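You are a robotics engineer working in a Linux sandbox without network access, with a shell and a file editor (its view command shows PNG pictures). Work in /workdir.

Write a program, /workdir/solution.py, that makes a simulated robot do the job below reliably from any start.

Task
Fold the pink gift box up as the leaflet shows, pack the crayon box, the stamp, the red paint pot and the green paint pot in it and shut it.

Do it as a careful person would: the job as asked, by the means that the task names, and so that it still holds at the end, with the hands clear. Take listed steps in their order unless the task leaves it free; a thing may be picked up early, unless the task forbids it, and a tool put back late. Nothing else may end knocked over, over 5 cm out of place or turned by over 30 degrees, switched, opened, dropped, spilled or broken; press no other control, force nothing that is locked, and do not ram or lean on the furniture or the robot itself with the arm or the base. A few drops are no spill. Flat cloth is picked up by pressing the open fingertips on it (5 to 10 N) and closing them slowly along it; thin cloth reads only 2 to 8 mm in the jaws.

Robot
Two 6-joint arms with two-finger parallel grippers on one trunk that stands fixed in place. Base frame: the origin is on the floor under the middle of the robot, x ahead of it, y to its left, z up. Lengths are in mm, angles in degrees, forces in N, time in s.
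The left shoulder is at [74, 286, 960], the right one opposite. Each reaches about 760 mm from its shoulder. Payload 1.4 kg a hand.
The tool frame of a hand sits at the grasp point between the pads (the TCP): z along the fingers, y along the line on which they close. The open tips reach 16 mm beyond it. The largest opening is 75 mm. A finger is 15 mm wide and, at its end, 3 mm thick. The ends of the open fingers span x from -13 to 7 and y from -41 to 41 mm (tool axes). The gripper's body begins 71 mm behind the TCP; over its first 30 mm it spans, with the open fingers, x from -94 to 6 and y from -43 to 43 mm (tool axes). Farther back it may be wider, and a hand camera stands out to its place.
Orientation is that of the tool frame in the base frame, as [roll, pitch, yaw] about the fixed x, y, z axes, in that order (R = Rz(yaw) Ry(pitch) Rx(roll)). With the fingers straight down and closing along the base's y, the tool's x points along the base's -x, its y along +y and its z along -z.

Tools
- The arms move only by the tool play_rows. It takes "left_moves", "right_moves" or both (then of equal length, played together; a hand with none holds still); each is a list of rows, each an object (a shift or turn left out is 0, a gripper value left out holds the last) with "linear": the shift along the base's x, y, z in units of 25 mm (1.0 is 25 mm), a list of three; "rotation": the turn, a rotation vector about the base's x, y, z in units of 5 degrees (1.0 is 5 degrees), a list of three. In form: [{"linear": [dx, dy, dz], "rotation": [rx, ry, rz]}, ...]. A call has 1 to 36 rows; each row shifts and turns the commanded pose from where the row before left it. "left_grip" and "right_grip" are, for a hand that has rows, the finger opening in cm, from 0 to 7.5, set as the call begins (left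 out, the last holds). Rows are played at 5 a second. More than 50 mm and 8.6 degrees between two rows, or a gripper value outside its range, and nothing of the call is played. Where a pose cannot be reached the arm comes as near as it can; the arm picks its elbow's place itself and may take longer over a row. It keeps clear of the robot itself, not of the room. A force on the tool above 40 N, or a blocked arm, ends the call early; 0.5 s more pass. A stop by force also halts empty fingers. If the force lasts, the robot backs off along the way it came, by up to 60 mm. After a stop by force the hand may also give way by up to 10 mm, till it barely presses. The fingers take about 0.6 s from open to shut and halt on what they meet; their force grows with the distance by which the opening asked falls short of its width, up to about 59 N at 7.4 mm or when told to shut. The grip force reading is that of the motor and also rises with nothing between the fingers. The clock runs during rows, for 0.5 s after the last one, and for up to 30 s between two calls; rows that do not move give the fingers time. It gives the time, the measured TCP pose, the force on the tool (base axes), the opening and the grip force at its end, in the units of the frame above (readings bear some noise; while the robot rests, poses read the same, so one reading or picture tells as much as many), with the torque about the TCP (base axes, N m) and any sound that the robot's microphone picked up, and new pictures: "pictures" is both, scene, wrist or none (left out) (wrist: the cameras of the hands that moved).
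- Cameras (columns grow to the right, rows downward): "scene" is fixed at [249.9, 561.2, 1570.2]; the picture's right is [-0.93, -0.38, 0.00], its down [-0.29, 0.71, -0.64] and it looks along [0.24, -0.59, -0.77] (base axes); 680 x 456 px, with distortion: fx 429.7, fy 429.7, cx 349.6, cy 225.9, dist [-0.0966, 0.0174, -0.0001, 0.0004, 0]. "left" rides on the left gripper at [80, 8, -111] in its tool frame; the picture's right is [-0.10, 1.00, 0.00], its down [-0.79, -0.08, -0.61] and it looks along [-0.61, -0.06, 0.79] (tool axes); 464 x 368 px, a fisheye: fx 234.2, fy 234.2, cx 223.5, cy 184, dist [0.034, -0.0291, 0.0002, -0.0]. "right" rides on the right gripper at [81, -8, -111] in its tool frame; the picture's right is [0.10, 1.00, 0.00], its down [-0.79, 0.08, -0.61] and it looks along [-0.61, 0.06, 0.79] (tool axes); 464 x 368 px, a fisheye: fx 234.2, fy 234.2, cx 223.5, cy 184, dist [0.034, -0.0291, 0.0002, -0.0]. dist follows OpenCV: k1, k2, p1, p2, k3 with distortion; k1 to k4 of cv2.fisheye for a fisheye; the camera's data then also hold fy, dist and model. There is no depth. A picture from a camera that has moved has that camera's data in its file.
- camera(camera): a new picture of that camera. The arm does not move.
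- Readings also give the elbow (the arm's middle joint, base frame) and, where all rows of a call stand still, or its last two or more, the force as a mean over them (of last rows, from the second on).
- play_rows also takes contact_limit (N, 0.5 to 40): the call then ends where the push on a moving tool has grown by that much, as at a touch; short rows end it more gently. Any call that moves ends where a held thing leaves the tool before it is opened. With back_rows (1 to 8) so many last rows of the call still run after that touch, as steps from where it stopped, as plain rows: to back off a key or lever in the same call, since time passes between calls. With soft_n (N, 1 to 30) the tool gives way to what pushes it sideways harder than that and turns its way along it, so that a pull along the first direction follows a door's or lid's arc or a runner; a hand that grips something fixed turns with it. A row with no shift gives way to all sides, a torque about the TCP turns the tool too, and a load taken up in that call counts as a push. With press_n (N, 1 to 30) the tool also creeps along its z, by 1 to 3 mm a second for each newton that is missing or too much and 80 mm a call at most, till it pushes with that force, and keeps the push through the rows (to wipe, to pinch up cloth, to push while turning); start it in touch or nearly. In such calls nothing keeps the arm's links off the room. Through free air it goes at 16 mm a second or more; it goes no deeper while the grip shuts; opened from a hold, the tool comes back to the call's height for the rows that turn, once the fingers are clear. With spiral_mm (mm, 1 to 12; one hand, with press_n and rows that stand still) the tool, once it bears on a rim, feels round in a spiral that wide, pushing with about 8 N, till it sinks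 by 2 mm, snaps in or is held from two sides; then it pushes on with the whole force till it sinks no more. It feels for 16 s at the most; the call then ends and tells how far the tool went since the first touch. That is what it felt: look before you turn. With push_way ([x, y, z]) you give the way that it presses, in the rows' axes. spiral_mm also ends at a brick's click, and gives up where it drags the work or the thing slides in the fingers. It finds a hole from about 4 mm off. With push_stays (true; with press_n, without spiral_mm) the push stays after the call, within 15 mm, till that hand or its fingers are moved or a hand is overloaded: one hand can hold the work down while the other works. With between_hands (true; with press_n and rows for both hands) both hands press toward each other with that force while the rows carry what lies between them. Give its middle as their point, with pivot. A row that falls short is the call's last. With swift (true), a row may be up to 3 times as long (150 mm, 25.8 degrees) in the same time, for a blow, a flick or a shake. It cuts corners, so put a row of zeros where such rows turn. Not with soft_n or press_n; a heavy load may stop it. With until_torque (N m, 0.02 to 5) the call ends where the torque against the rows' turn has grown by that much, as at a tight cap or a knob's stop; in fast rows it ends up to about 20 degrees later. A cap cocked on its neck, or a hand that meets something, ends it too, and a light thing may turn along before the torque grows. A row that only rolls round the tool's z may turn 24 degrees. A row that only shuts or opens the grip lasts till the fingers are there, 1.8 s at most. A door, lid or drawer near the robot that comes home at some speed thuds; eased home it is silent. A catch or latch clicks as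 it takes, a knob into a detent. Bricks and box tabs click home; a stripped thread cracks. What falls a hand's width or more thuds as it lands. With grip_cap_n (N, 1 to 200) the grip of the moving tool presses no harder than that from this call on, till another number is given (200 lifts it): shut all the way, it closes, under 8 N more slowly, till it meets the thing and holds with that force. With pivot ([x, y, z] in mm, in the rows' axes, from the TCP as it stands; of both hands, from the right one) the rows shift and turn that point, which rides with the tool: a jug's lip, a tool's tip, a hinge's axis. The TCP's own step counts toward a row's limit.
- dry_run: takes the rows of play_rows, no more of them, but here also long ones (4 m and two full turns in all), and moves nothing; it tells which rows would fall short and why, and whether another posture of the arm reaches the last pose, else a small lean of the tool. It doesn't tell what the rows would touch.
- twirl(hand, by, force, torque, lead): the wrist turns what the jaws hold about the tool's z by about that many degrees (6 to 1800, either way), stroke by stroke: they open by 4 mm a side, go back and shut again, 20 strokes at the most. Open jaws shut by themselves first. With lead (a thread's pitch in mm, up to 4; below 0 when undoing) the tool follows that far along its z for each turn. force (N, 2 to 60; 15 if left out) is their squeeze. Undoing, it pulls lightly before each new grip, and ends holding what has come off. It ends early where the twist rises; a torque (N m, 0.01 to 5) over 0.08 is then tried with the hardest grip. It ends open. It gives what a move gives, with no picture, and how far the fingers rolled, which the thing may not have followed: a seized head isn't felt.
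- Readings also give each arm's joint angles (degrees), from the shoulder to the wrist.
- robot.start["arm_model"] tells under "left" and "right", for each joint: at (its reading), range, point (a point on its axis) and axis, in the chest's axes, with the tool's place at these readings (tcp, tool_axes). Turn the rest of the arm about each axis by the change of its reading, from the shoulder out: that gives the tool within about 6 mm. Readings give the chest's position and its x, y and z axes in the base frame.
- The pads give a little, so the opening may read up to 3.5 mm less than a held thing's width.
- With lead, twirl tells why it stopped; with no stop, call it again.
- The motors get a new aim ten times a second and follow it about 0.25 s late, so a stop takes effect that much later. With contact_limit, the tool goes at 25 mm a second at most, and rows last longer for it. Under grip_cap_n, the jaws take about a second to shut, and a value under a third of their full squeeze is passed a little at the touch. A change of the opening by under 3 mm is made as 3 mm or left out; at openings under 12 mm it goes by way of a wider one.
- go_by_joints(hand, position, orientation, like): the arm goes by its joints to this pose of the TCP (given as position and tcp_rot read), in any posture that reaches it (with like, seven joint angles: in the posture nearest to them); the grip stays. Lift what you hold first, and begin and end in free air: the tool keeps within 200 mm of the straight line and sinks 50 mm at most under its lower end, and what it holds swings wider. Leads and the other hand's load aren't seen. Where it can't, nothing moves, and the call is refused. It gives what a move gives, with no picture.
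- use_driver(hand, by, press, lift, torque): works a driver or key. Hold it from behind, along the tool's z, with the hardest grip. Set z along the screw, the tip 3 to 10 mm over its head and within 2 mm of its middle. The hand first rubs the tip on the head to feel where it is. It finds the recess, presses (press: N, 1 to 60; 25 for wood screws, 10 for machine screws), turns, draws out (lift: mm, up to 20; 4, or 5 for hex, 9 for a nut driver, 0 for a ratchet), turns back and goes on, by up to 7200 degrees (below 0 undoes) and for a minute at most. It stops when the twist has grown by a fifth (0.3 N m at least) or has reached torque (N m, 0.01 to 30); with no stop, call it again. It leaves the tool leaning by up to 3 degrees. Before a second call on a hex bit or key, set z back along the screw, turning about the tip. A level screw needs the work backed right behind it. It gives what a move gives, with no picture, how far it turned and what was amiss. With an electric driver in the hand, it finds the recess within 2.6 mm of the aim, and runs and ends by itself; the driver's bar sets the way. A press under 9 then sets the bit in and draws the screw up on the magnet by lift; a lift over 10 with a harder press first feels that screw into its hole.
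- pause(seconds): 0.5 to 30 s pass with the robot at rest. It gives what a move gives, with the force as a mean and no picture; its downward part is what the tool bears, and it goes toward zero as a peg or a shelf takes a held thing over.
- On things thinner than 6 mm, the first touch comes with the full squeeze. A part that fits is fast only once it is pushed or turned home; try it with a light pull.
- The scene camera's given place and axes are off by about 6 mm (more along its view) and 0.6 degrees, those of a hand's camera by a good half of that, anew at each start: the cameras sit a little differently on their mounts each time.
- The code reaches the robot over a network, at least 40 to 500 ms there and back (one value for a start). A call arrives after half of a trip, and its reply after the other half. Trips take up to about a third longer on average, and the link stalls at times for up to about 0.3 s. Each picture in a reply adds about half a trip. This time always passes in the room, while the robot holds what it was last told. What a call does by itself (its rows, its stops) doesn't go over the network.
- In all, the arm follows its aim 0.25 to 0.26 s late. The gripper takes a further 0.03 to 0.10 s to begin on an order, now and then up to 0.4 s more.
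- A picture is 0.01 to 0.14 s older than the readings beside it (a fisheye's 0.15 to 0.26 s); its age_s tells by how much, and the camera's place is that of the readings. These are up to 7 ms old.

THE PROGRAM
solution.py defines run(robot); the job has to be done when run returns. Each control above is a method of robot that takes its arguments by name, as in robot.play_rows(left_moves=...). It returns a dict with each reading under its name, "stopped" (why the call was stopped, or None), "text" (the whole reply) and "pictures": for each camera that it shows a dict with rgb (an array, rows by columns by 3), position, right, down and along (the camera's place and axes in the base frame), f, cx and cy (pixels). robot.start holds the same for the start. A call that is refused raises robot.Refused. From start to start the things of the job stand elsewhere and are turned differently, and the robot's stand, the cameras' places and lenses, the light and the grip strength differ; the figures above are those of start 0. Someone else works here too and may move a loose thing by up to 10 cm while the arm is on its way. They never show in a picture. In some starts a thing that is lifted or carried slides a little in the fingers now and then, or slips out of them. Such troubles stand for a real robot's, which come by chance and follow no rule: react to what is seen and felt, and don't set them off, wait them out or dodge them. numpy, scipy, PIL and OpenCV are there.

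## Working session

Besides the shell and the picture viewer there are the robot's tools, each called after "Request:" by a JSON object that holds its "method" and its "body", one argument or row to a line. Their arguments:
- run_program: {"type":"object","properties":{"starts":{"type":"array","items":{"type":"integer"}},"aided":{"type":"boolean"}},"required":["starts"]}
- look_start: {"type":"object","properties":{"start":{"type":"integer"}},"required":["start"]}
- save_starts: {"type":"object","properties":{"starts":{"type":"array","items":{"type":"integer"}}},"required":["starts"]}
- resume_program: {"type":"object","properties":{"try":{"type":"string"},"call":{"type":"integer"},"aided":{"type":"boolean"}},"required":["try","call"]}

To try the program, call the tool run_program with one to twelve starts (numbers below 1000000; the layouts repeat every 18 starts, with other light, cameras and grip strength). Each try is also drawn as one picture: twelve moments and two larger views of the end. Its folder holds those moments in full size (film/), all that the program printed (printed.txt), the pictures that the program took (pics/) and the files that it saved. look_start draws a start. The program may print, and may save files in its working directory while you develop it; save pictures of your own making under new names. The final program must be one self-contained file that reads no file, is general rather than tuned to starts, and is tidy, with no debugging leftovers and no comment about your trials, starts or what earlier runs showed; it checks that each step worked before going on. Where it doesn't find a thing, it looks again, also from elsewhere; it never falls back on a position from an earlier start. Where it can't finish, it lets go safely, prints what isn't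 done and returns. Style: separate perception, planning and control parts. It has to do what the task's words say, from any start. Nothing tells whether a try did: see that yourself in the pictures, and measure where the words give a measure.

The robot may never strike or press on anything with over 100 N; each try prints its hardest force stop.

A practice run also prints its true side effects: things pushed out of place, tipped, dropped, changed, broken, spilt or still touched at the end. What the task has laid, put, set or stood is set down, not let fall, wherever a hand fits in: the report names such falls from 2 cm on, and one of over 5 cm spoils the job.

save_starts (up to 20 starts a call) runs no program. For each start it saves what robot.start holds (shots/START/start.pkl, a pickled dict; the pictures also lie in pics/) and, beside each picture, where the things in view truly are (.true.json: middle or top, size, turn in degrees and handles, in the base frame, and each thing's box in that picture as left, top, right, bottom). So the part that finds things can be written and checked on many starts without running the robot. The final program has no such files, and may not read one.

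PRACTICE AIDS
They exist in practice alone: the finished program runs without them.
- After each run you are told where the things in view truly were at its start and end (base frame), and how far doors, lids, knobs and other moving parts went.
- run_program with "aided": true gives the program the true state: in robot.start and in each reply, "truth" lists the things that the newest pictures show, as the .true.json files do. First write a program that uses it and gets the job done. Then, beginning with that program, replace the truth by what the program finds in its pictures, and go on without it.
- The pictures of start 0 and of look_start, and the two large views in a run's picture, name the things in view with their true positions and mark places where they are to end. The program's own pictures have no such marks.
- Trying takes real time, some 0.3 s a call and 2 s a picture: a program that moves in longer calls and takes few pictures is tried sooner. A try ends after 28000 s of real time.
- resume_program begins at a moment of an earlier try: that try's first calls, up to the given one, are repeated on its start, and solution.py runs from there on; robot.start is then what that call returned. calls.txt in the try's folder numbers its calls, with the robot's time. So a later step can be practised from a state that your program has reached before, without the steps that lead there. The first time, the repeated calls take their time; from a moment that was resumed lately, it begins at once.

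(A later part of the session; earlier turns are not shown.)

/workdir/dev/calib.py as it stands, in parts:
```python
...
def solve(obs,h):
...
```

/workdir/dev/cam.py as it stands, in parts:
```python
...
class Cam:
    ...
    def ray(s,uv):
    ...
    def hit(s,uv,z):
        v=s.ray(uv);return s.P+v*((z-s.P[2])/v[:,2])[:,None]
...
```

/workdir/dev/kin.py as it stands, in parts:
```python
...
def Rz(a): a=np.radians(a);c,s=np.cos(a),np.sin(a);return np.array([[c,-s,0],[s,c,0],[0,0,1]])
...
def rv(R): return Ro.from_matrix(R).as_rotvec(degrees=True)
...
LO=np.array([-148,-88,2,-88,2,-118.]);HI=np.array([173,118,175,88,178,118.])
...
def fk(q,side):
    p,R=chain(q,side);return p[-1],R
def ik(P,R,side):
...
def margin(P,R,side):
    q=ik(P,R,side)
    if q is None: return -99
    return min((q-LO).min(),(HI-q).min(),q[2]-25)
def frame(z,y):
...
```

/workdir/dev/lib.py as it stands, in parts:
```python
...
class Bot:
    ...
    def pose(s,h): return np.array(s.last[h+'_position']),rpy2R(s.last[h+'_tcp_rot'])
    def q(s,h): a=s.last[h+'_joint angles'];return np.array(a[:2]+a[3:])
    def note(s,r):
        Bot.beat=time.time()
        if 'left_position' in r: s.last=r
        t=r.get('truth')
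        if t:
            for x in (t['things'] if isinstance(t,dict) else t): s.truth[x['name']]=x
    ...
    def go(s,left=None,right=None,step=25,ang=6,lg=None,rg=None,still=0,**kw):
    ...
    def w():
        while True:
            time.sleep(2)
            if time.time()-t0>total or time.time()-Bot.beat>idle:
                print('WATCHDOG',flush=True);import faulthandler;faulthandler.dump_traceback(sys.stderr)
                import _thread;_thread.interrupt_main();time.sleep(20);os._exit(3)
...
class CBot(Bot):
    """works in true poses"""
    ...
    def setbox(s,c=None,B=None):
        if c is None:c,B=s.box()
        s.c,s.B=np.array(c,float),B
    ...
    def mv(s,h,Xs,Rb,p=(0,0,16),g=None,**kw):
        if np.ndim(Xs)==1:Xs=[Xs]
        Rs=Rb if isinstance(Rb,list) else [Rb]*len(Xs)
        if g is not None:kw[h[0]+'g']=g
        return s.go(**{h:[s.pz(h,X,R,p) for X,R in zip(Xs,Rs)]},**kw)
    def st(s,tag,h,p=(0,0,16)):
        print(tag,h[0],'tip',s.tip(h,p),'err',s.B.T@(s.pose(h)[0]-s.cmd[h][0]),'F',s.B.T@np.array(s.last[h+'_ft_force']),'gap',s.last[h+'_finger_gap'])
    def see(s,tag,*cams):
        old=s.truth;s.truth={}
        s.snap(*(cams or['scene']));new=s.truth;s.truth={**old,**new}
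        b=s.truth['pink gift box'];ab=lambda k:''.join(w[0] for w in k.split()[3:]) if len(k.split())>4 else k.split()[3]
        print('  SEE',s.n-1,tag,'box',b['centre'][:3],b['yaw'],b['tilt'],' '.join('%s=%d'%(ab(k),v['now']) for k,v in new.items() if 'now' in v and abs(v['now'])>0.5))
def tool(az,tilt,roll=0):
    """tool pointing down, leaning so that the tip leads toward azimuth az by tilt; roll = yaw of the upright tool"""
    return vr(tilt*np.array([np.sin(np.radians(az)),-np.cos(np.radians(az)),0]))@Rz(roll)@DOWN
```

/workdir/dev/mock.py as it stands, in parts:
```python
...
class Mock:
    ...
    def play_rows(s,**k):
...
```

Request:
{"method": "run_program", "body": {
  "starts": [11],
  "aided": true
}}

```text
start 11: the program ran to its end; ended at 36 s after 31 calls; force stops 0; side effects: gift box is still touched; picture: runs/007_start11/film.png
truly, at the start (base frame, mm): pink gift box middle [401.0, 124.0, 741.0], turned -179.0 degrees; crayon box middle [475.0, -313.0, 757.0], turned -88.0 degrees; pink gift box inside top [402.0, 122.0, 743.0], turned -179.0 degrees; stamp middle [310.0, -309.0, 758.0], turned -97.0 degrees; red paint pot middle [394.0, -273.0, 763.0], turned -111.0 degrees; green paint pot middle [392.0, -349.0, 763.0], turned -71.0 degrees; pink gift box right back ear middle [295.0, 23.0, 741.0], turned to 0.0 degrees (shut 90.0, open 0.0); pink gift box right side middle [292.0, 122.0, 741.0], turned to 0.0 degrees (shut 90.0, open 0.0); goods board middle [390.0, -311.0, 744.0], turned -91.0 degrees; pink gift box right lid wing middle [307.0, -74.0, 741.0], turned to 0.0 degrees (shut 90.0, open 0.0); pink gift box back wall middle [404.0, 25.0, 741.0], turned to -0.0 degrees (shut 90.0, open 0.0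); pink gift box lid flap middle [408.0, -158.0, 741.0], turned to 0.0 degrees (shut 90.0, open 0.0); pink gift box lid middle [406.0, -69.0, 741.0], turned to 0.0 degrees (shut 90.0, open 0.0); pink gift box right front ear middle [290.0, 223.0, 741.0], turned to -0.0 degrees (shut 90.0, open 0.0); pink gift box front wall middle [399.0, 223.0, 741.0], turned to -0.0 degrees (shut 90.0, open 0.0); pink gift box wall top middle [398.0, 249.0, 741.0], turned to -0.0 degrees (shut 90.0, open 0.0)
truly, at the end (base frame, mm): pink gift box middle [402.0, 125.0, 741.0], turned -179.0 degrees; crayon box middle [475.0, -313.0, 757.0], turned -88.0 degrees; pink gift box inside top [402.0, 123.0, 743.0], turned -179.0 degrees; pink gift box back wall middle [405.0, 26.0, 741.0], turned to 0.0 degrees (shut 90.0, open 0.0); pink gift box right side middle [293.0, 122.0, 742.0], turned to 0.0 degrees (shut 90.0, open 0.0); pink gift box right front ear middle [291.0, 224.0, 742.0], turned to 0.0 degrees (shut 90.0, open 0.0); pink gift box left back ear middle [514.0, 29.0, 742.0], turned to 0.0 degrees (shut 90.0, open 0.0); pink gift box left side middle [511.0, 128.0, 742.0], turned to 0.0 degrees (shut 90.0, open 0.0); pink gift box right back ear middle [296.0, 24.0, 742.0], turned to 0.0 degrees (shut 90.0, open 0.0); pink gift box lid middle [407.0, -68.0, 741.0], turned to -0.0 degrees (shut 90.0, open 0.0); pink gift box front wall middle [400.0, 224.0, 742.0], turned to 0.0 degrees (shut 90.0, open 0.0); pink gift box left lid wing middle [506.0, -69.0, 741.0], turned to 0.0 degrees (shut 90.0, open 0.0); pink gift box right lid wing middle [308.0, -74.0, 741.0], turned to 0.0 degrees (shut 90.0, open 0.0); pink gift box wall top middle [399.0, 250.0, 742.0], turned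 to -0.0 degrees (shut 90.0, open 0.0); pink gift box left front ear middle [509.0, 229.0, 742.0], turned to 0.0 degrees (shut 90.0, open 0.0); pink gift box inner wall middle [398.0, 275.0, 742.0], turned to -0.0 degrees (shut 90.0, open 0.0)
truly, parts that move: pink gift box right back ear turns from 90 (shut) to 0 (open) degrees: 0 at the start, 0 to 0 on the way, 0 at the end; pink gift box right side turns from 90 (shut) to 0 (open) degrees: 0 at the start, 0 to 0 on the way, 0 at the end; pink gift box right lid wing turns from 90 (shut) to 0 (open) degrees: 0 at the start, 0 to 0 on the way, 0 at the end; pink gift box back wall turns from 90 (shut) to 0 (open) degrees: -0 at the start, -0 to -0 on the way, 0 at the end; pink gift box lid flap turns from 90 (shut) to 0 (open) degrees: 0 at the start, 0 to 0 on the way, 0 at the end; pink gift box lid turns from 90 (shut) to 0 (open) degrees: 0 at the start, 0 to 0 on the way, -0 at the end; pink gift box right front ear turns from 90 (shut) to 0 (open) degrees: -0 at the start, -0 to -0 on the way, 0 at the end; pink gift box front wall turns from 90 (shut) to 0 (open) degrees: -0 at the start, -0 to -0 on the way, 0 at the end
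4.6   32.    48.4] err [0. 0. 0.] F [-0.  -0.7  0.7] gap 0.0
STOP None ["left hand out of reach, approached as far as the arm can: row 1 (row 1: the arm would meet the robot's body; short by 16.0 mm and 0.0 degrees)"]
0 l tip [-145.1   32.    47.4] err [0. 0. 0.] F [ 0.7  1.  -0.1] gap 0.0
STOP None ["left hand out of reach, approached as far as the arm can: row 1 (row 1: the arm would meet the robot's body; short by 18.0 mm and 0.0 degrees)"]
-2 l tip [-145.1   32.    47.4] err [0. 0. 0.] F [0.2 1.2 0.7] gap 0.0
STOP None ["left hand out of reach, approached as far as the arm can: row 1 (row 1: the arm would meet the robot's body; short by 17.0 mm and 0.0 degrees)"]
-138 l tip [-145.1   32.    47.4] err [0. 0. 0.] F [0.7 1.5 0.7] gap 0.0
STOP None ["left hand out of reach, approached as far as the arm can: row 1 (row 1: the arm would meet the robot's body; short by 18.0 mm and 0.0 degrees)"]
-134 l tip [-145.1   32.    47.4] err [0. 0. 0.] F [-0.2  1.4  0. ] gap 0.0
STOP None ["left hand out of reach, approached as far as the arm can: row 1 (row 1: the arm would meet the robot's body; short by 18.0 mm and 0.0 degrees)"]
-130 l tip [-145.1   32.    47.4] err [0. 0. 0.] F [0.9 0.7 1.1] gap 0.0
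  SEE 1 push box [402.0, 125.0, 741.0] -179.0 0 
STOP None ["left hand out of reach, approached as far as the arm can: row 1 (row 1: the arm would meet the robot's body; short by 3.0 mm and 0.0 degrees)"]
10 l tip [-145.3   32.2   47. ] err [0. 0. 0.] F [-0.3  0.1  0.8] gap 0.0
  SEE 2 10 box [402.0, 125.0, 741.0] -179.0 0 
STOP None ["left hand out of reach, approached as far as the arm can: row 1 (row 1: the arm would meet the robot's body; short by 4.0 mm and 0.0 degrees)"]
20 l tip [-145.8   32.7   46.7] err [0. 0. 0.] F [-0.1  0.3  0.2] gap 0.0
  SEE 3 20 box [402.0, 125.0, 741.0] -179.0 0 
STOP None ["left hand out of reach, approached as far as the arm can: row 1 (row 1: the arm would meet the robot's body; short by 4.0 mm and 0.0 degrees)"]
35 l tip [-145.8   32.7   46.7] err [0. 0. 0.] F [-0.8  0.5  1.2] gap 0.0
  SEE 4 35 box [402.0, 125.0, 741.0] -179.0 0 
STOP None ["left hand out of reach, approached as far as the arm can: row 1 (row 1: the arm would meet the robot's body; short by 4.0 mm and 0.0 degrees)"]
  SEE 5 35 box [402.0, 125.0, 741.0] -179.0 0 
STOP None ["left hand out of reach, approached as far as the arm can: row 1 (row 1: the arm would meet the robot's body; short by 20.0 mm and 0.0 degrees)"]
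  SEE 6 rel box [402.0, 125.0, 741.0] -179.0 0
```

```bash
cd /workdir; head -16 runs/007_start11/printed.txt | cut -c1-170
```

```text
mount (array([  81.3,   -8.6, -106.7]), np.float64(0.04415970245005951))
8 r tip [ 20.8 -49.3  13. ] err [0.6 1.1 4.9] F [-0.5  0.   1.1] gap 0.0
5 r tip [ 20.4 -49.7   9.7] err [0.3 0.5 4.7] F [0.  0.4 0.9] gap 0.0
2 r tip [ 20.3 -49.8   6. ] err [0.1 0.2 3.8] F [0.4 0.3 1.5] gap 0.0
-1 r tip [ 20.8 -49.4   4. ] err [0.8 0.4 4.6] F [1.  0.3 0.2] gap 0.0
-4 r tip [ 21.  -49.3   1.6] err [1.  0.6 5.9] F [-6.2 -3.4  4.1] gap 0.0
-7 r tip [ 21.5 -48.9   1.6] err [1.3 1.1 8.7] F [-5.4 -3.4  3.6] gap 0.0
STOP None ["left hand out of reach, approached as far as the arm can: row 4 (row 4: the arm would meet the robot's body; short by 13.0 mm and 0.0 degrees)"]
STOP None ["left hand out of reach, approached as far as the arm can: row 1 (row 1: the arm would meet the robot's body; short by 24.0 mm and 0.0 degrees)"]
6 l tip [-144.6   32.    48.4] err [0. 0. 0.] F [-0.3  0.6  0.3] gap 0.0
STOP None ["left hand out of reach, approached as far as the arm can: row 1 (row 1: the arm would meet the robot's body; short by 24.0 mm and 0.0 degrees)"]
3 l tip [-144.6   32.    48.4] err [0. 0. 0.] F [-0.  -0.7  0.7] gap 0.0
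STOP None ["left hand out of reach, approached as far as the arm can: row 1 (row 1: the arm would meet the robot's body; short by 16.0 mm and 0.0 degrees)"]
0 l tip [-145.1   32.    47.4] err [0. 0. 0.] F [ 0.7  1.  -0.1] gap 0.0
STOP None ["left hand out of reach, approached as far as the arm can: row 1 (row 1: the arm would meet the robot's body; short by 18.0 mm and 0.0 degrees)"]
-2 l tip [-145.1   32.    47.4] err [0. 0. 0.] F [0.2 1.2 0.7] gap 0.0
```

View /workdir/runs/007_start11/film.png

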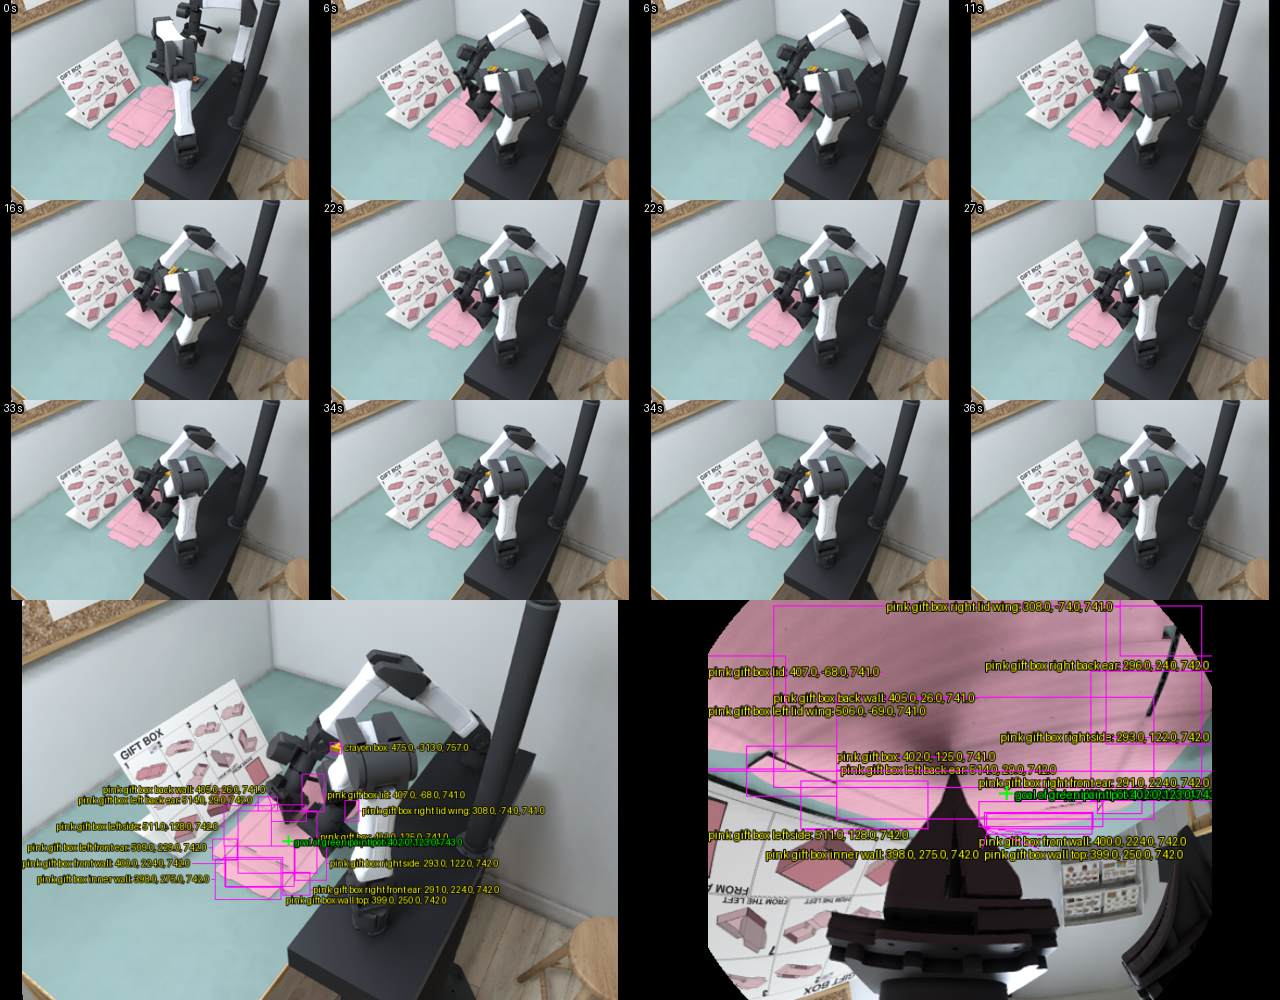

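```bash
cd /workdir; cat > /tmp/p.py <<'E'
import sys,pickle;sys.path.insert(0,'dev')
from cam import *
np.set_printoptions(precision=0,suppress=True)
C={i:Cam(pickle.load(open(f'shots/{i}/start.pkl','rb'))['pictures']['scene']) for i in range(18)}
def tri(d):
    A=0;b=0
    for i,u in d.items():
        v=C[i].ray(u)[0];M=np.eye(3)-np.outer(v,v);A=A+M;b=b+M@C[i].P
    return np.linalg.solve(A,b)
print('top front left',tri({1:(286,330),4:(237,389),2:(398,350),8:(364,373),11:(303,397),10:(397,403),14:(348,367)}))
print('bottom front left',tri({1:(288,350),2:(401,369),8:(368,399),11:(306,421),14:(352,383)}))
print('top back left',tri({1:(351,393),2:(538,388),14:(437,400)}))
for i,us in {17:[(127,280),(196,288),(296,131)],13:[(178,326),(292,184)],10:[(198,277),(292,132)],0:[(183,307),(289,187)],5:[(165,303),(304,202)],2:[(171,276),(296,177)]}.items():
    print(i,'leaflet foot',C[i].hit(us,740)[:,:2].tolist())
for i,us in {17:[(440,200),(410,420)],13:[(447,250),(436,420)],10:[(470,230),(370,440)],0:[(420,330),(370,450)],5:[(505,210),(372,440)],2:[(445,215),(325,440)]}.items():
    print(i,'table edge',C[i].hit(us,740)[:,:2].round().tolist())
E
timeout 60 python3 /tmp/p.py | sed 's/\([0-9]\)\.[0-9]*/\1/g'
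```

```text
top front left [169 435 851]
bottom front left [164 429 779]
top back left [-63 411 845]
17 leaflet foot [[688, 381], [563, 367], [531, -87]]
13 leaflet foot [[797, 338], [713, -144]]
10 leaflet foot [[589, 392], [691, -18]]
0 leaflet foot [[763, 275], [716, -145]]
5 leaflet foot [[729, 396], [708, -20]]
2 leaflet foot [[708, 394], [620, -15]]
17 table edge [[190, 60], [178, 508]]
13 table edge [[287, 11], [279, 411]]
10 table edge [[232, 30], [185, 468]]
0 table edge [[266, 129], [281, 389]]
5 table edge [[280, -236], [273, 435]]
2 table edge [[225, -42], [236, 584]]
```

```bash
cd /workdir; python3 - <<'E'
s=open('dev/kin.py').read()
s=s.replace("    return min((q-LO).min(),(HI-q).min(),q[2]-25)","""    return min((q-LO).min(),(HI-q).min(),q[2]-25,trunk(P,R))
HANDPTS=np.array([[80,0,-111,22],[-75,25,-86,22],[-75,-25,-86,22],[-10,40,-75,22],[-10,-40,-75,22],[-44,0,-130,35],[-44,0,-170,45],[0,0,0,12]])
def trunk(P,R):
    X=np.array(P)+HANDPTS[:,:3]@R.T
    d=np.maximum(np.maximum([-65,-430,780]-X,X-[160,430,852]),0)
    return (np.linalg.norm(d,axis=1)-HANDPTS[:,3]).min()""")
open('dev/kin.py','w').write(s)
E
cat > solution.py <<'E'
import sys,os,time
sys.path.insert(0,'/workdir/dev')
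from lib import *
def run(robot):
    b=CBot(robot,600);b.setbox([401.3,124,740],Rz(1.25))
    RL=tool(-45,25,-90);RR=tool(70,35,60)
    b.mv('left',[-150,60,120],RL,g=0)
    b.mv('right',[[20,-50,120],[20,-50,15]],RR,g=0)
    b.mv('right',[20,-50,-14],RR,step=6,still=1);b.st('hold','right')
    b.mv('left',[-142,45,15],RL)
    for z in(6,2,-2,-5):b.mv('left',[-142,45,z],RL,still=1);b.st(z,'left')
    for x in(-138,-134,-130,-126):b.mv('left',[x,45,-3],RL,still=1);b.st(x,'left')
    b.see('push','left','scene')
    arc=lambda a,r,y=45:[-86.5-r*np.cos(np.radians(a)),y,1.3+r*np.sin(np.radians(a))]
    for a in(10,20,35):b.mv('left',arc(a,40),RL,step=4);b.st(a,'left');b.see(a,'left')
    b.mv('left',arc(35,33),RL,step=4);b.see(a,'left','scene')
    b.mv('left',[-150,45,10],RL);b.see('rel','left')
E
timeout 60 python3 dev/mock.py 11 | grep -i 'unreach\|DONE\|Error'
```

```text
UNREACHABLE left [243.7 159.2 770.2] [ 46.7   3.6 163.7 -14.6  93.  -40.3]
   mock: unreachable left [244. 159. 770.] [ 47.   4. 164. -15.  93. -40.]
MOCK DONE calls 25 t 23.499999999999996
```

Request:
{"method": "run_program", "body": {
  "starts": [11],
  "aided": true
}}

```text
start 11: the program ran to its end; ended at 35 s after 25 calls; force stops 3, the hardest at 49 N; side effects: none; picture: runs/008_start11/film.png
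truly, at the start (base frame, mm): pink gift box middle [401.0, 124.0, 741.0], turned -179.0 degrees; crayon box middle [475.0, -313.0, 757.0], turned -88.0 degrees; pink gift box inside top [402.0, 122.0, 743.0], turned -179.0 degrees; stamp middle [310.0, -309.0, 758.0], turned -97.0 degrees; red paint pot middle [394.0, -273.0, 763.0], turned -111.0 degrees; green paint pot middle [392.0, -349.0, 763.0], turned -71.0 degrees; pink gift box right back ear middle [295.0, 23.0, 741.0], turned to 0.0 degrees (shut 90.0, open 0.0); pink gift box right side middle [292.0, 122.0, 741.0], turned to 0.0 degrees (shut 90.0, open 0.0); goods board middle [390.0, -311.0, 744.0], turned -91.0 degrees; pink gift box right lid wing middle [307.0, -74.0, 741.0], turned to 0.0 degrees (shut 90.0, open 0.0); pink gift box back wall middle [404.0, 25.0, 741.0], turned to -0.0 degrees (shut 90.0, open 0.0); pink gift box lid flap middle [408.0, -158.0, 741.0], turned to 0.0 degrees (shut 90.0, open 0.0); pink gift box lid middle [406.0, -69.0, 741.0], turned to 0.0 degrees (shut 90.0, open 0.0); pink gift box right front ear middle [290.0, 223.0, 741.0], turned to -0.0 degrees (shut 90.0, open 0.0); pink gift box front wall middle [399.0, 223.0, 741.0], turned to -0.0 degrees (shut 90.0, open 0.0); pink gift box wall top middle [398.0, 249.0, 741.0], turned to -0.0 degrees (shut 90.0, open 0.0)
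truly, at the end (base frame, mm): pink gift box middle [405.0, 128.0, 742.0], turned -178.0 degrees; crayon box middle [475.0, -313.0, 757.0], turned -88.0 degrees; pink gift box inside top [405.0, 127.0, 743.0], turned -178.0 degrees; pink gift box back wall middle [408.0, 29.0, 742.0], turned to -0.0 degrees (shut 90.0, open 0.0); pink gift box right side middle [296.0, 125.0, 742.0], turned to 0.0 degrees (shut 90.0, open 0.0); pink gift box right front ear middle [293.0, 227.0, 742.0], turned to 0.0 degrees (shut 90.0, open 0.0); pink gift box left back ear middle [517.0, 33.0, 742.0], turned to 0.0 degrees (shut 90.0, open 0.0); pink gift box left side middle [514.0, 131.0, 742.0], turned to 0.0 degrees (shut 90.0, open 0.0); pink gift box right back ear middle [299.0, 27.0, 742.0], turned to 0.0 degrees (shut 90.0, open 0.0); pink gift box lid middle [410.0, -65.0, 741.0], turned to 0.0 degrees (shut 90.0, open 0.0); pink gift box left lid wing middle [509.0, -65.0, 742.0], turned to 0.0 degrees (shut 90.0, open 0.0); pink gift box front wall middle [402.0, 228.0, 742.0], turned to 0.0 degrees (shut 90.0, open 0.0); pink gift box wall top middle [402.0, 254.0, 742.0], turned to -0.0 degrees (shut 90.0, open 0.0); pink gift box right lid wing middle [311.0, -70.0, 742.0], turned to 0.0 degrees (shut 90.0, open 0.0); pink gift box left front ear middle [511.0, 233.0, 742.0], turned to 0.0 degrees (shut 90.0, open 0.0); pink gift box inner wall middle [401.0, 279.0, 742.0], turned to -0.0 degrees (shut 90.0, open 0.0)
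truly, parts that move: pink gift box right back ear turns from 90 (shut) to 0 (open) degrees: 0 at the start, 0 to 0 on the way, 0 at the end; pink gift box right side turns from 90 (shut) to 0 (open) degrees: 0 at the start, 0 to 0 on the way, 0 at the end; pink gift box right lid wing turns from 90 (shut) to 0 (open) degrees: 0 at the start, 0 to 0 on the way, 0 at the end; pink gift box back wall turns from 90 (shut) to 0 (open) degrees: -0 at the start, -0 to -0 on the way, -0 at the end; pink gift box lid flap turns from 90 (shut) to 0 (open) degrees: 0 at the start, 0 to 0 on the way, 0 at the end; pink gift box lid turns from 90 (shut) to 0 (open) degrees: 0 at the start, 0 to 0 on the way, 0 at the end; pink gift box right front ear turns from 90 (shut) to 0 (open) degrees: -0 at the start, -0 to -0 on the way, 0 at the end; pink gift box front wall turns from 90 (shut) to 0 (open) degrees: -0 at the start, -0 to -0 on the way, 0 at the end
hold r tip [ 27.  -45.4   2.4] err [ 6.8  4.9 15.9] F [1.7 2.4 3.1] gap 0.0
6 l tip [-142.3   44.2    6.5] err [-0.3 -0.5  0.8] F [ 0.7 -0.9  1. ] gap 0.0
2 l tip [-142.4   44.2    3.6] err [-0.2 -0.9  1.9] F [-2.   1.8  8. ] gap 0.0
-2 l tip [-141.8   44.     3.3] err [-0.  -0.8  5.3] F [-5.9  4.8 20.7] gap 0.0
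-5 l tip [-141.9   44.9    2.6] err [ 0.2 -0.4  8.2] F [-9.3  5.1 28.1] gap 0.0
-138 l tip [-141.4   45.     2.9] err [-3.3 -0.2  6.3] F [-12.4   4.   25.7] gap 0.0
STOP stopped in row 2 (left hand): the force on the tool passed its limit at 48 N (the readings are from after the stop); the commanded pose is now the measured one []
-134 l tip [-140.    44.6    4.6] err [0. 0. 0.] F [-0.9  2.3 -0.4] gap 0.0
STOP stopped in row 2 (left hand): the force on the tool passed its limit at 49 N (the readings are from after the stop); the commanded pose is now the measured one []
-130 l tip [-141.8   47.3    3.9] err [0. 0. 0.] F [-0.5  0.3  3.8] gap 0.0
STOP stopped in row 2 (left hand): the force on the tool passed its limit at 46 N (the readings are from after the stop); the commanded pose is now the measured one []
-126 l tip [-143.5   48.4    4.1] err [0. 0. 0.] F [ 0.1 -0.6  3.4] gap 0.0
  SEE 0 push box [405.0, 128.0, 742.0] -178.0 0 
10 l tip [-140.4   48.9    3.9] err [-14.1   3.6  -4.8] F [-8.8  2.3 13.2] gap 0.4
  SEE 1 10 box [405.0, 128.0, 742.0] -178.0 0 
20 l tip [-128.4   46.1   10.1] err [-4.6  0.8 -5. ] F [ 1.3  0.2 -0.7] gap 0.0
  SEE 2 20 box [405.0, 128.0, 742.0] -178.0 0 
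35 l tip [-119.    44.    21.5] err [ 0.3 -0.9 -3. ] F [-0.7 -0.8 -1.6] gap 0.0
  SEE 3 35 box [405.0, 128.0, 742.0] -178.0 0 
  SEE 4 35 box [405.0, 128.0, 742.0] -178.0 0 
UNREACHABLE left [243.7 159.2 770.2] [ 46.7   3.6 163.7 -14.6  93.  -40.3]
  SEE 5 rel box [405.0, 128.0, 742.0] -178.0 0
```

```bash
cd /workdir; cat >> dev/lib.py <<'E'
def _press(s,h,n,shift=(0,0,0),rows=5,way=(0,0,-1),**kw):
    d=s.B@np.array(shift,float)/rows/25
    r=s.r.play_rows(**{h+'_moves':[{'linear':d.tolist()}]*rows},press_n=n,push_way=(s.B@np.array(way,float)).tolist(),**kw);s.note(r)
    print('   PRESS',r['stopped'],[l for l in r['text'].split('\n') if ':' not in l[:22]])
    s.cmd[h]=s.pose(h);return r
CBot.press=_press
def _rel(s,h,ds,**kw):
    if np.ndim(ds)==1:ds=[ds]
    P,R=s.cmd[h];w=[]
    for d in ds:P=P+s.B@np.array(d,float);w.append((P,R))
    return s.go(**{h:w},**kw)
CBot.rel=_rel
E
cat > solution.py <<'E'
import sys,os,time
sys.path.insert(0,'/workdir/dev')
from lib import *
def run(robot):
    b=CBot(robot,600);b.setbox([401.3,124,740],Rz(1.25))
    RL=tool(0,15,-90);RR=tool(70,35,60)
    b.mv('left',[-142,60,120],RL,g=0)
    b.mv('right',[[20,-50,120],[20,-50,4]],RR,g=0)
    b.press('right',10,push_stays=True,rows=10);b.st('hold','right')
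    b.mv('left',[-139,45,5],RL);b.st('','left')
    b.press('left',2);b.st('','left')
    for i in range(3):b.press('left',2,[4,0,0],4);b.st('','left');b.see('push','left')
    for i in range(4):b.rel('left',[1,0,4],step=2);b.st('','left');b.see('up','left')
    b.st('hold','right')
    b.rel('left',[8,0,2],step=2);b.st('','left');b.see('up','left','scene')
E
timeout 60 python3 dev/mock.py 11 | grep -i 'unreach\|DONE\|Error'
```

```text
MOCK DONE calls 22 t 23.500000000000007
```

Request:
{"method": "run_program", "body": {
  "starts": [11],
  "aided": true
}}

```text
start 11: the program ran to its end; ended at 33 s after 22 calls; force stops 0; side effects: gift box is still touched; picture: runs/009_start11/film.png
truly, at the start (base frame, mm): pink gift box middle [401.0, 124.0, 741.0], turned -179.0 degrees; crayon box middle [475.0, -313.0, 757.0], turned -88.0 degrees; pink gift box inside top [402.0, 122.0, 743.0], turned -179.0 degrees; stamp middle [310.0, -309.0, 758.0], turned -97.0 degrees; red paint pot middle [394.0, -273.0, 763.0], turned -111.0 degrees; green paint pot middle [392.0, -349.0, 763.0], turned -71.0 degrees; pink gift box right back ear middle [295.0, 23.0, 741.0], turned to 0.0 degrees (shut 90.0, open 0.0); pink gift box right side middle [292.0, 122.0, 741.0], turned to 0.0 degrees (shut 90.0, open 0.0); goods board middle [390.0, -311.0, 744.0], turned -91.0 degrees; pink gift box right lid wing middle [307.0, -74.0, 741.0], turned to 0.0 degrees (shut 90.0, open 0.0); pink gift box back wall middle [404.0, 25.0, 741.0], turned to -0.0 degrees (shut 90.0, open 0.0); pink gift box lid flap middle [408.0, -158.0, 741.0], turned to 0.0 degrees (shut 90.0, open 0.0); pink gift box lid middle [406.0, -69.0, 741.0], turned to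 0.0 degrees (shut 90.0, open 0.0); pink gift box right front ear middle [290.0, 223.0, 741.0], turned to -0.0 degrees (shut 90.0, open 0.0); pink gift box front wall middle [399.0, 223.0, 741.0], turned to -0.0 degrees (shut 90.0, open 0.0); pink gift box wall top middle [398.0, 249.0, 741.0], turned to -0.0 degrees (shut 90.0, open 0.0)
truly, at the end (base frame, mm): pink gift box middle [417.0, 143.0, 741.0], turned -178.0 degrees; crayon box middle [475.0, -313.0, 757.0], turned -88.0 degrees; pink gift box inside top [417.0, 142.0, 743.0], turned -178.0 degrees; stamp middle [310.0, -309.0, 758.0], turned -97.0 degrees; pink gift box back wall middle [421.0, 44.0, 742.0], turned to 0.0 degrees (shut 90.0, open 0.0); pink gift box right side middle [308.0, 140.0, 742.0], turned to 0.0 degrees (shut 90.0, open 0.0); pink gift box right front ear middle [305.0, 241.0, 742.0], turned to 0.0 degrees (shut 90.0, open 0.0); pink gift box left back ear middle [529.0, 49.0, 742.0], turned to 0.0 degrees (shut 90.0, open 0.0); pink gift box left side middle [526.0, 147.0, 742.0], turned to 0.0 degrees (shut 90.0, open 0.0); pink gift box right back ear middle [312.0, 41.0, 742.0], turned to 0.0 degrees (shut 90.0, open 0.0); pink gift box lid middle [424.0, -50.0, 742.0], turned to -0.0 degrees (shut 90.0, open 0.0); pink gift box left lid wing middle [523.0, -49.0, 742.0], turned to 0.0 degrees (shut 90.0, open 0.0); pink gift box front wall middle [414.0, 243.0, 742.0], turned to -0.0 degrees (shut 90.0, open 0.0); pink gift box wall top middle [413.0, 269.0, 742.0], turned to -0.0 degrees (shut 90.0, open 0.0); pink gift box right lid wing middle [325.0, -56.0, 742.0], turned to 0.0 degrees (shut 90.0, open 0.0); pink gift box left front ear middle [523.0, 249.0, 742.0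], turned to 0.0 degrees (shut 90.0, open 0.0)
truly, parts that move: pink gift box right back ear turns from 90 (shut) to 0 (open) degrees: 0 at the start, 0 to 0 on the way, 0 at the end; pink gift box right side turns from 90 (shut) to 0 (open) degrees: 0 at the start, 0 to 0 on the way, 0 at the end; pink gift box right lid wing turns from 90 (shut) to 0 (open) degrees: 0 at the start, 0 to 0 on the way, 0 at the end; pink gift box back wall turns from 90 (shut) to 0 (open) degrees: -0 at the start, -0 to -0 on the way, 0 at the end; pink gift box lid flap turns from 90 (shut) to 0 (open) degrees: 0 at the start, 0 to 0 on the way, 0 at the end; pink gift box lid turns from 90 (shut) to 0 (open) degrees: 0 at the start, 0 to 0 on the way, -0 at the end; pink gift box right front ear turns from 90 (shut) to 0 (open) degrees: -0 at the start, -0 to -0 on the way, 0 at the end; pink gift box front wall turns from 90 (shut) to 0 (open) degrees: -0 at the start, -0 to -0 on the way, -0 at the end
   PRESS None ['right_still pressing with: 10', "right joints allow a turn about the tool's z of: [140.0, -100.0]"]
hold r tip [ 32.2 -40.8   0.9] err [0. 0. 0.] F [-4.6 -2.3  8. ] gap 0.0
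 l tip [-138.6   43.9    7.1] err [ 0.1 -0.4  2.2] F [-0.3  0.   3.8] gap 0.0
   PRESS None ['right_still pressing with: 10', "left joints allow a turn about the tool's z of: [20.0, -20.0]"]
 l tip [-138.9   44.4    1.5] err [0. 0. 0.] F [-0.2  1.1  3.8] gap 0.0
   PRESS None ['right_still pressing with: 10', "left joints allow a turn about the tool's z of: [20.0, -30.0]"]
 l tip [-137.8   45.7    1.5] err [0. 0. 0.] F [-2.9  1.9  4.7] gap 0.0
  SEE 0 push box [417.0, 143.0, 741.0] -178.0 0 
   PRESS None ['right_still pressing with: 10', "left joints allow a turn about the tool's z of: [20.0, -30.0]"]
 l tip [-137.7   46.1    1.6] err [0. 0. 0.] F [-5.1  0.7  5.3] gap 0.0
  SEE 1 push box [417.0, 143.0, 741.0] -178.0 0 
   PRESS None ['right_still pressing with: 10', "left joints allow a turn about the tool's z of: [30.0, -30.0]"]
 l tip [-130.6   43.1    2.9] err [0. 0. 0.] F [ 0.5 -1.1  1.1] gap 0.0
  SEE 2 push box [417.0, 143.0, 741.0] -178.0 0 
 l tip [-129.1   43.3    3.8] err [ 0.8 -0.1 -3.1] F [-0.  -0.8 -0.2] gap 0.0
  SEE 3 up box [417.0, 143.0, 741.0] -178.0 0 
 l tip [-129.    43.9    5.9] err [-0.1  0.7 -4.9] F [ 0.1 -0.4 -1.1] gap 0.0
  SEE 4 up box [417.0, 143.0, 741.0] -178.0 0 
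 l tip [-128.8   44.4    8.8] err [-0.8  1.2 -5.7] F [ 0.3 -0.6 -1.9] gap 0.0
  SEE 5 up box [417.0, 143.0, 741.0] -178.0 0 
 l tip [-127.1   43.8   12.9] err [ 0.2  0.4 -5.4] F [ 1.   0.5 -1.6] gap 0.0
  SEE 6 up box [417.0, 143.0, 741.0] -178.0 0 
hold r tip [ 40.4 -31.1   0.6] err [ 8.1  8.5 -1.2] F [-2.6 -2.9 11. ] gap 0.0
 l tip [-118.1   43.1   17.1] err [ 1.2  0.4 -3.1] F [-1.8  0.2  0. ] gap 0.0
  SEE 7 up box [417.0, 143.0, 741.0] -178.0 0
```

```bash
cd /workdir; cat >> dev/lib.py <<'E'
def jac(q,h):
    P,R=fk(q,h);J=[]
    for i in range(6):
        d=np.zeros(6);d[i]=.01;P2,R2=fk(q+d,h);J.append(np.r_[(P2-P)/1000,np.radians(rv(R2@R.T))]/np.radians(.01))
    return np.array(J).T
def _tq(s,h):
    q=s.q(h);t=-jac(q,h).T@np.r_[s.last[h+'_ft_force'],s.last[h+'_torque']];qc=ik(*s.cmd[h],h)
    with np.printoptions(precision=2):print('   TQ',h[0],'tau',t,'dq',qc-q)
CBot.tq=_tq
E
cat > solution.py <<'E'
import sys,os,time
sys.path.insert(0,'/workdir/dev')
from lib import *
def run(robot):
    b=CBot(robot,600);b.setbox([401.3,124,740],Rz(1.25))
    RL=tool(0,15,-90);RR=tool(70,20,60)
    b.mv('left',[-142,60,120],RL,g=0,still=3);b.tq('left')
    b.mv('right',[[10,-60,120],[10,-60,4]],RR,g=0,still=3);b.tq('right')
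    for i in range(3):b.rel('right',[-2,-3,-10],still=3);b.st('hold','right');b.tq('right')
    b.see('held','right');b.setbox()
    b.mv('left',[-138,45,3],RL,still=3);b.st('','left');b.tq('left')
    b.rel('left',[0,0,-2],still=3);b.st('','left');b.tq('left')
    for i in range(4):b.rel('left',[3,0,0],still=3,step=1.5);b.st('','left');b.tq('left');b.see('push','left')
    for i in range(4):b.rel('left',[1,0,4],step=2);b.st('','left');b.see('up','left')
    b.st('hold','right')
    b.rel('left',[8,0,2],step=2);b.st('','left');b.see('up','left','scene')
E
timeout 60 python3 dev/mock.py 11 | grep -i 'unreach\|DONE\|Error'
```

```text
MOCK DONE calls 27 t 28.400000000000006
```

Request:
{"method": "run_program", "body": {
  "starts": [11],
  "aided": true
}}

```text
start 11: the program ran to its end; ended at 41 s after 27 calls; force stops 0; side effects: gift box is still touched; picture: runs/010_start11/film.png
truly, at the start (base frame, mm): pink gift box middle [401.0, 124.0, 741.0], turned -179.0 degrees; crayon box middle [475.0, -313.0, 757.0], turned -88.0 degrees; pink gift box inside top [402.0, 122.0, 743.0], turned -179.0 degrees; stamp middle [310.0, -309.0, 758.0], turned -97.0 degrees; red paint pot middle [394.0, -273.0, 763.0], turned -111.0 degrees; green paint pot middle [392.0, -349.0, 763.0], turned -71.0 degrees; pink gift box right back ear middle [295.0, 23.0, 741.0], turned to 0.0 degrees (shut 90.0, open 0.0); pink gift box right side middle [292.0, 122.0, 741.0], turned to 0.0 degrees (shut 90.0, open 0.0); goods board middle [390.0, -311.0, 744.0], turned -91.0 degrees; pink gift box right lid wing middle [307.0, -74.0, 741.0], turned to 0.0 degrees (shut 90.0, open 0.0); pink gift box back wall middle [404.0, 25.0, 741.0], turned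 to -0.0 degrees (shut 90.0, open 0.0); pink gift box lid flap middle [408.0, -158.0, 741.0], turned to 0.0 degrees (shut 90.0, open 0.0); pink gift box lid middle [406.0, -69.0, 741.0], turned to 0.0 degrees (shut 90.0, open 0.0); pink gift box right front ear middle [290.0, 223.0, 741.0], turned to -0.0 degrees (shut 90.0, open 0.0); pink gift box front wall middle [399.0, 223.0, 741.0], turned to -0.0 degrees (shut 90.0, open 0.0); pink gift box wall top middle [398.0, 249.0, 741.0], turned to -0.0 degrees (shut 90.0, open 0.0)
truly, at the end (base frame, mm): pink gift box middle [403.0, 126.0, 741.0], turned -179.0 degrees; crayon box middle [475.0, -313.0, 757.0], turned -88.0 degrees; pink gift box inside top [403.0, 124.0, 743.0], turned -179.0 degrees; stamp middle [310.0, -309.0, 758.0], turned -97.0 degrees; pink gift box back wall middle [405.0, 26.0, 741.0], turned to 0.0 degrees (shut 90.0, open 0.0); pink gift box right side middle [294.0, 123.0, 742.0], turned to 0.0 degrees (shut 90.0, open 0.0); pink gift box right front ear middle [292.0, 225.0, 742.0], turned to -0.0 degrees (shut 90.0, open 0.0); pink gift box left back ear middle [514.0, 29.0, 742.0], turned to 0.0 degrees (shut 90.0, open 0.0); pink gift box right back ear middle [296.0, 25.0, 742.0], turned to 0.0 degrees (shut 90.0, open 0.0); pink gift box left side middle [512.0, 128.0, 742.0], turned to 0.0 degrees (shut 90.0, open 0.0); pink gift box lid middle [407.0, -68.0, 742.0], turned to -0.0 degrees (shut 90.0, open 0.0); pink gift box front wall middle [401.0, 225.0, 742.0], turned to 0.0 degrees (shut 90.0, open 0.0); pink gift box wall top middle [401.0, 251.0, 742.0], turned to -0.0 degrees (shut 90.0, open 0.0); pink gift box left lid wing middle [506.0, -68.0, 742.0], turned to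 0.0 degrees (shut 90.0, open 0.0); pink gift box inner wall middle [400.0, 276.0, 742.0], turned to -0.0 degrees (shut 90.0, open 0.0); pink gift box right lid wing middle [308.0, -73.0, 742.0], turned to 0.0 degrees (shut 90.0, open 0.0)
truly, parts that move: pink gift box right back ear turns from 90 (shut) to 0 (open) degrees: 0 at the start, 0 to 0 on the way, 0 at the end; pink gift box right side turns from 90 (shut) to 0 (open) degrees: 0 at the start, 0 to 0 on the way, 0 at the end; pink gift box right lid wing turns from 90 (shut) to 0 (open) degrees: 0 at the start, 0 to 0 on the way, 0 at the end; pink gift box back wall turns from 90 (shut) to 0 (open) degrees: -0 at the start, -0 to -0 on the way, 0 at the end; pink gift box lid flap turns from 90 (shut) to 0 (open) degrees: 0 at the start, 0 to 0 on the way, 0 at the end; pink gift box lid turns from 90 (shut) to 0 (open) degrees: 0 at the start, 0 to 0 on the way, -0 at the end; pink gift box right front ear turns from 90 (shut) to 0 (open) degrees: -0 at the start, -0 to -0 on the way, -0 at the end; pink gift box front wall turns from 90 (shut) to 0 (open) degrees: -0 at the start, -0 to -0 on the way, 0 at the end
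 dq [ 0.13  0.27  0.28 -0.2  -0.1  -0.11]
hold r tip [ 10.  -63.1   0.2] err [2.  0.6 6.5] F [-0.3 -0.6  2.1] gap 0.0
   TQ r tau [ 0.15  0.88  0.32 -0.1  -0.04 -0.04] dq [ 0.13  0.57  0.35 -0.66 -0.13 -0.21]
hold r tip [  9.8 -62.1   0.6] err [ 3.6  3.3 15.8] F [0.8 1.4 7.1] gap 0.0
   TQ r tau [-0.21  3.71  2.37  0.58  0.11 -0.  ] dq [-0.08  1.58  0.86 -1.36 -0.16 -0.31]
hold r tip [ 10.1 -63.1  -0.4] err [ 5.9  5.5 25.4] F [3.5 2.6 9.8] gap 0.0
   TQ r tau [ 0.3   5.45  3.93  1.23 -0.04 -0.  ] dq [-0.08  2.18  1.92 -2.81 -0.19 -0.41]
  SEE 0 held box [402.0, 124.0, 741.0] -179.0 0 
 l tip [-137.5   44.1    4.3] err [ 0.2 -0.9  1.3] F [0.7 1.1 1.4] gap 0.0
   TQ l tau [ 0.27  0.24  0.03 -0.06 -0.24  0.09] dq [ 0.07  0.39  0.03 -0.12  0.11 -0.17]
 l tip [-138.    44.7    1.9] err [-0.  -0.3  0.8] F [ 0.8 -0.2  0.3] gap 0.0
   TQ l tau [ 0.03  0.16  0.3   0.12 -0.02  0.08] dq [ 0.07  0.21  0.11 -0.31  0.11 -0.17]
 l tip [-136.4   45.5    1.9] err [-1.6  0.7  0.7] F [-0.7 -0.3  0.6] gap 0.0
   TQ l tau [-0.15  0.11  0.01 -0.02  0.08 -0.04] dq [-0.1   0.45 -0.28 -0.2   0.09 -0.04]
  SEE 1 push box [402.0, 125.0, 741.0] -179.0 0 
 l tip [-134.1   45.4    1.6] err [-1.7  0.7  0.7] F [-1.3  1.1  1.3] gap 0.0
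   TQ l tau [ 0.05  0.   -0.52 -0.32 -0.09 -0.06] dq [-0.26  0.41 -0.38 -0.08 -0.02 -0.21]
  SEE 2 push box [402.0, 125.0, 741.0] -179.0 0 
 l tip [-133.1   45.7    1.9] err [-3.4  1.   0.7] F [-2.1  1.3  1.9] gap 0.0
   TQ l tau [-0.03 -0.06 -0.8  -0.53 -0.03 -0.07] dq [-0.31  0.66 -0.49 -0.46  0.26 -0.36]
  SEE 3 push box [402.0, 125.0, 741.0] -179.0 0 
 l tip [-132.6   46.5    1.8] err [-5.9  1.8  0.6] F [-2.7  1.5  2.6] gap 0.0
   TQ l tau [-0.01 -0.07 -1.   -0.71 -0.05 -0.14] dq [-0.46  0.72 -0.51 -1.02  0.45 -0.61]
  SEE 4 push box [402.0, 125.0, 741.0] -179.0 0 
 l tip [-131.8   47.2    2.7] err [-6.   2.9 -2.4] F [-1.5 -0.9 -0.5] gap 0.0
  SEE 5 up box [403.0, 125.0, 741.0] -179.0 0 
 l tip [-128.5   46.1    6.5] err [-3.7  1.7 -2.7] F [-0.1  0.  -0.7] gap 0.0
  SEE 6 up box [403.0, 125.0, 741.0] -179.0 0 
 l tip [-126.9   44.4   10.1] err [-2.9 -0.4 -2.6] F [ 0.3  0.6 -2.7] gap 0.0
  SEE 7 up box [403.0, 125.0, 741.0] -179.0 0 
 l tip [-125.1   44.1   14.3] err [-2.6  0.2 -2.3] F [ 0.3  0.9 -2.5] gap 0.0
  SEE 8 up box [403.0, 126.0, 741.0] -179.0 0 
hold r tip [ 11.2 -62.4  -0.4] err [ 6.9  6.9 25.2] F [1.9 1.6 9. ] gap 0.0
 l tip [-116.    43.1   17.8] err [-0.8 -0.5 -0.4] F [-1.8  0.8 -0.5] gap 0.0
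  SEE 9 up box [403.0, 126.0, 741.0] -179.0 0
```

```bash
cd /workdir; cat runs/010_start11/calls.txt | head -8; cat > solution.py <<'E'
import sys,os,time
sys.path.insert(0,'/workdir/dev')
from lib import *
def run(robot):
    b=CBot(robot,600);b.setbox([402,124.3,740],Rz(1.25))
    p=(0,-37.5,16)
    for tilt in(10,30):
        RL=tool(0,tilt,-90);print(RL[:,1])
        b.mv('left',[-137,50,20],RL,p,g=75)
        b.mv('left',[-137,50,3],RL,p,still=1);b.st('','left',p)
        b.press('left',1,rows=3);b.st('','left',p)
        for i in range(4):b.rel('left',[5,0,0.2],still=1,step=2);b.st('','left',p)
        b.see('push','left')
        for i in range(4):b.rel('left',[0.5,0,3],step=2);b.st('','left',p);b.see('up','left')
        b.see('up','right')
        b.mv('left',[-142,50,20],RL,p);b.see('rel','left');b.setbox()
E
timeout 60 python3 dev/mock.py 11 | grep -i 'unreach\|DONE\|Error'
```

```text
1 4.3 s play_rows
2 9.8 s play_rows
3 11.5 s play_rows
4 13.2 s play_rows
5 14.8 s play_rows
6 15.2 s camera
7 17.9 s play_rows
8 19.6 s play_rows
MOCK DONE calls 38 t 28.2
```

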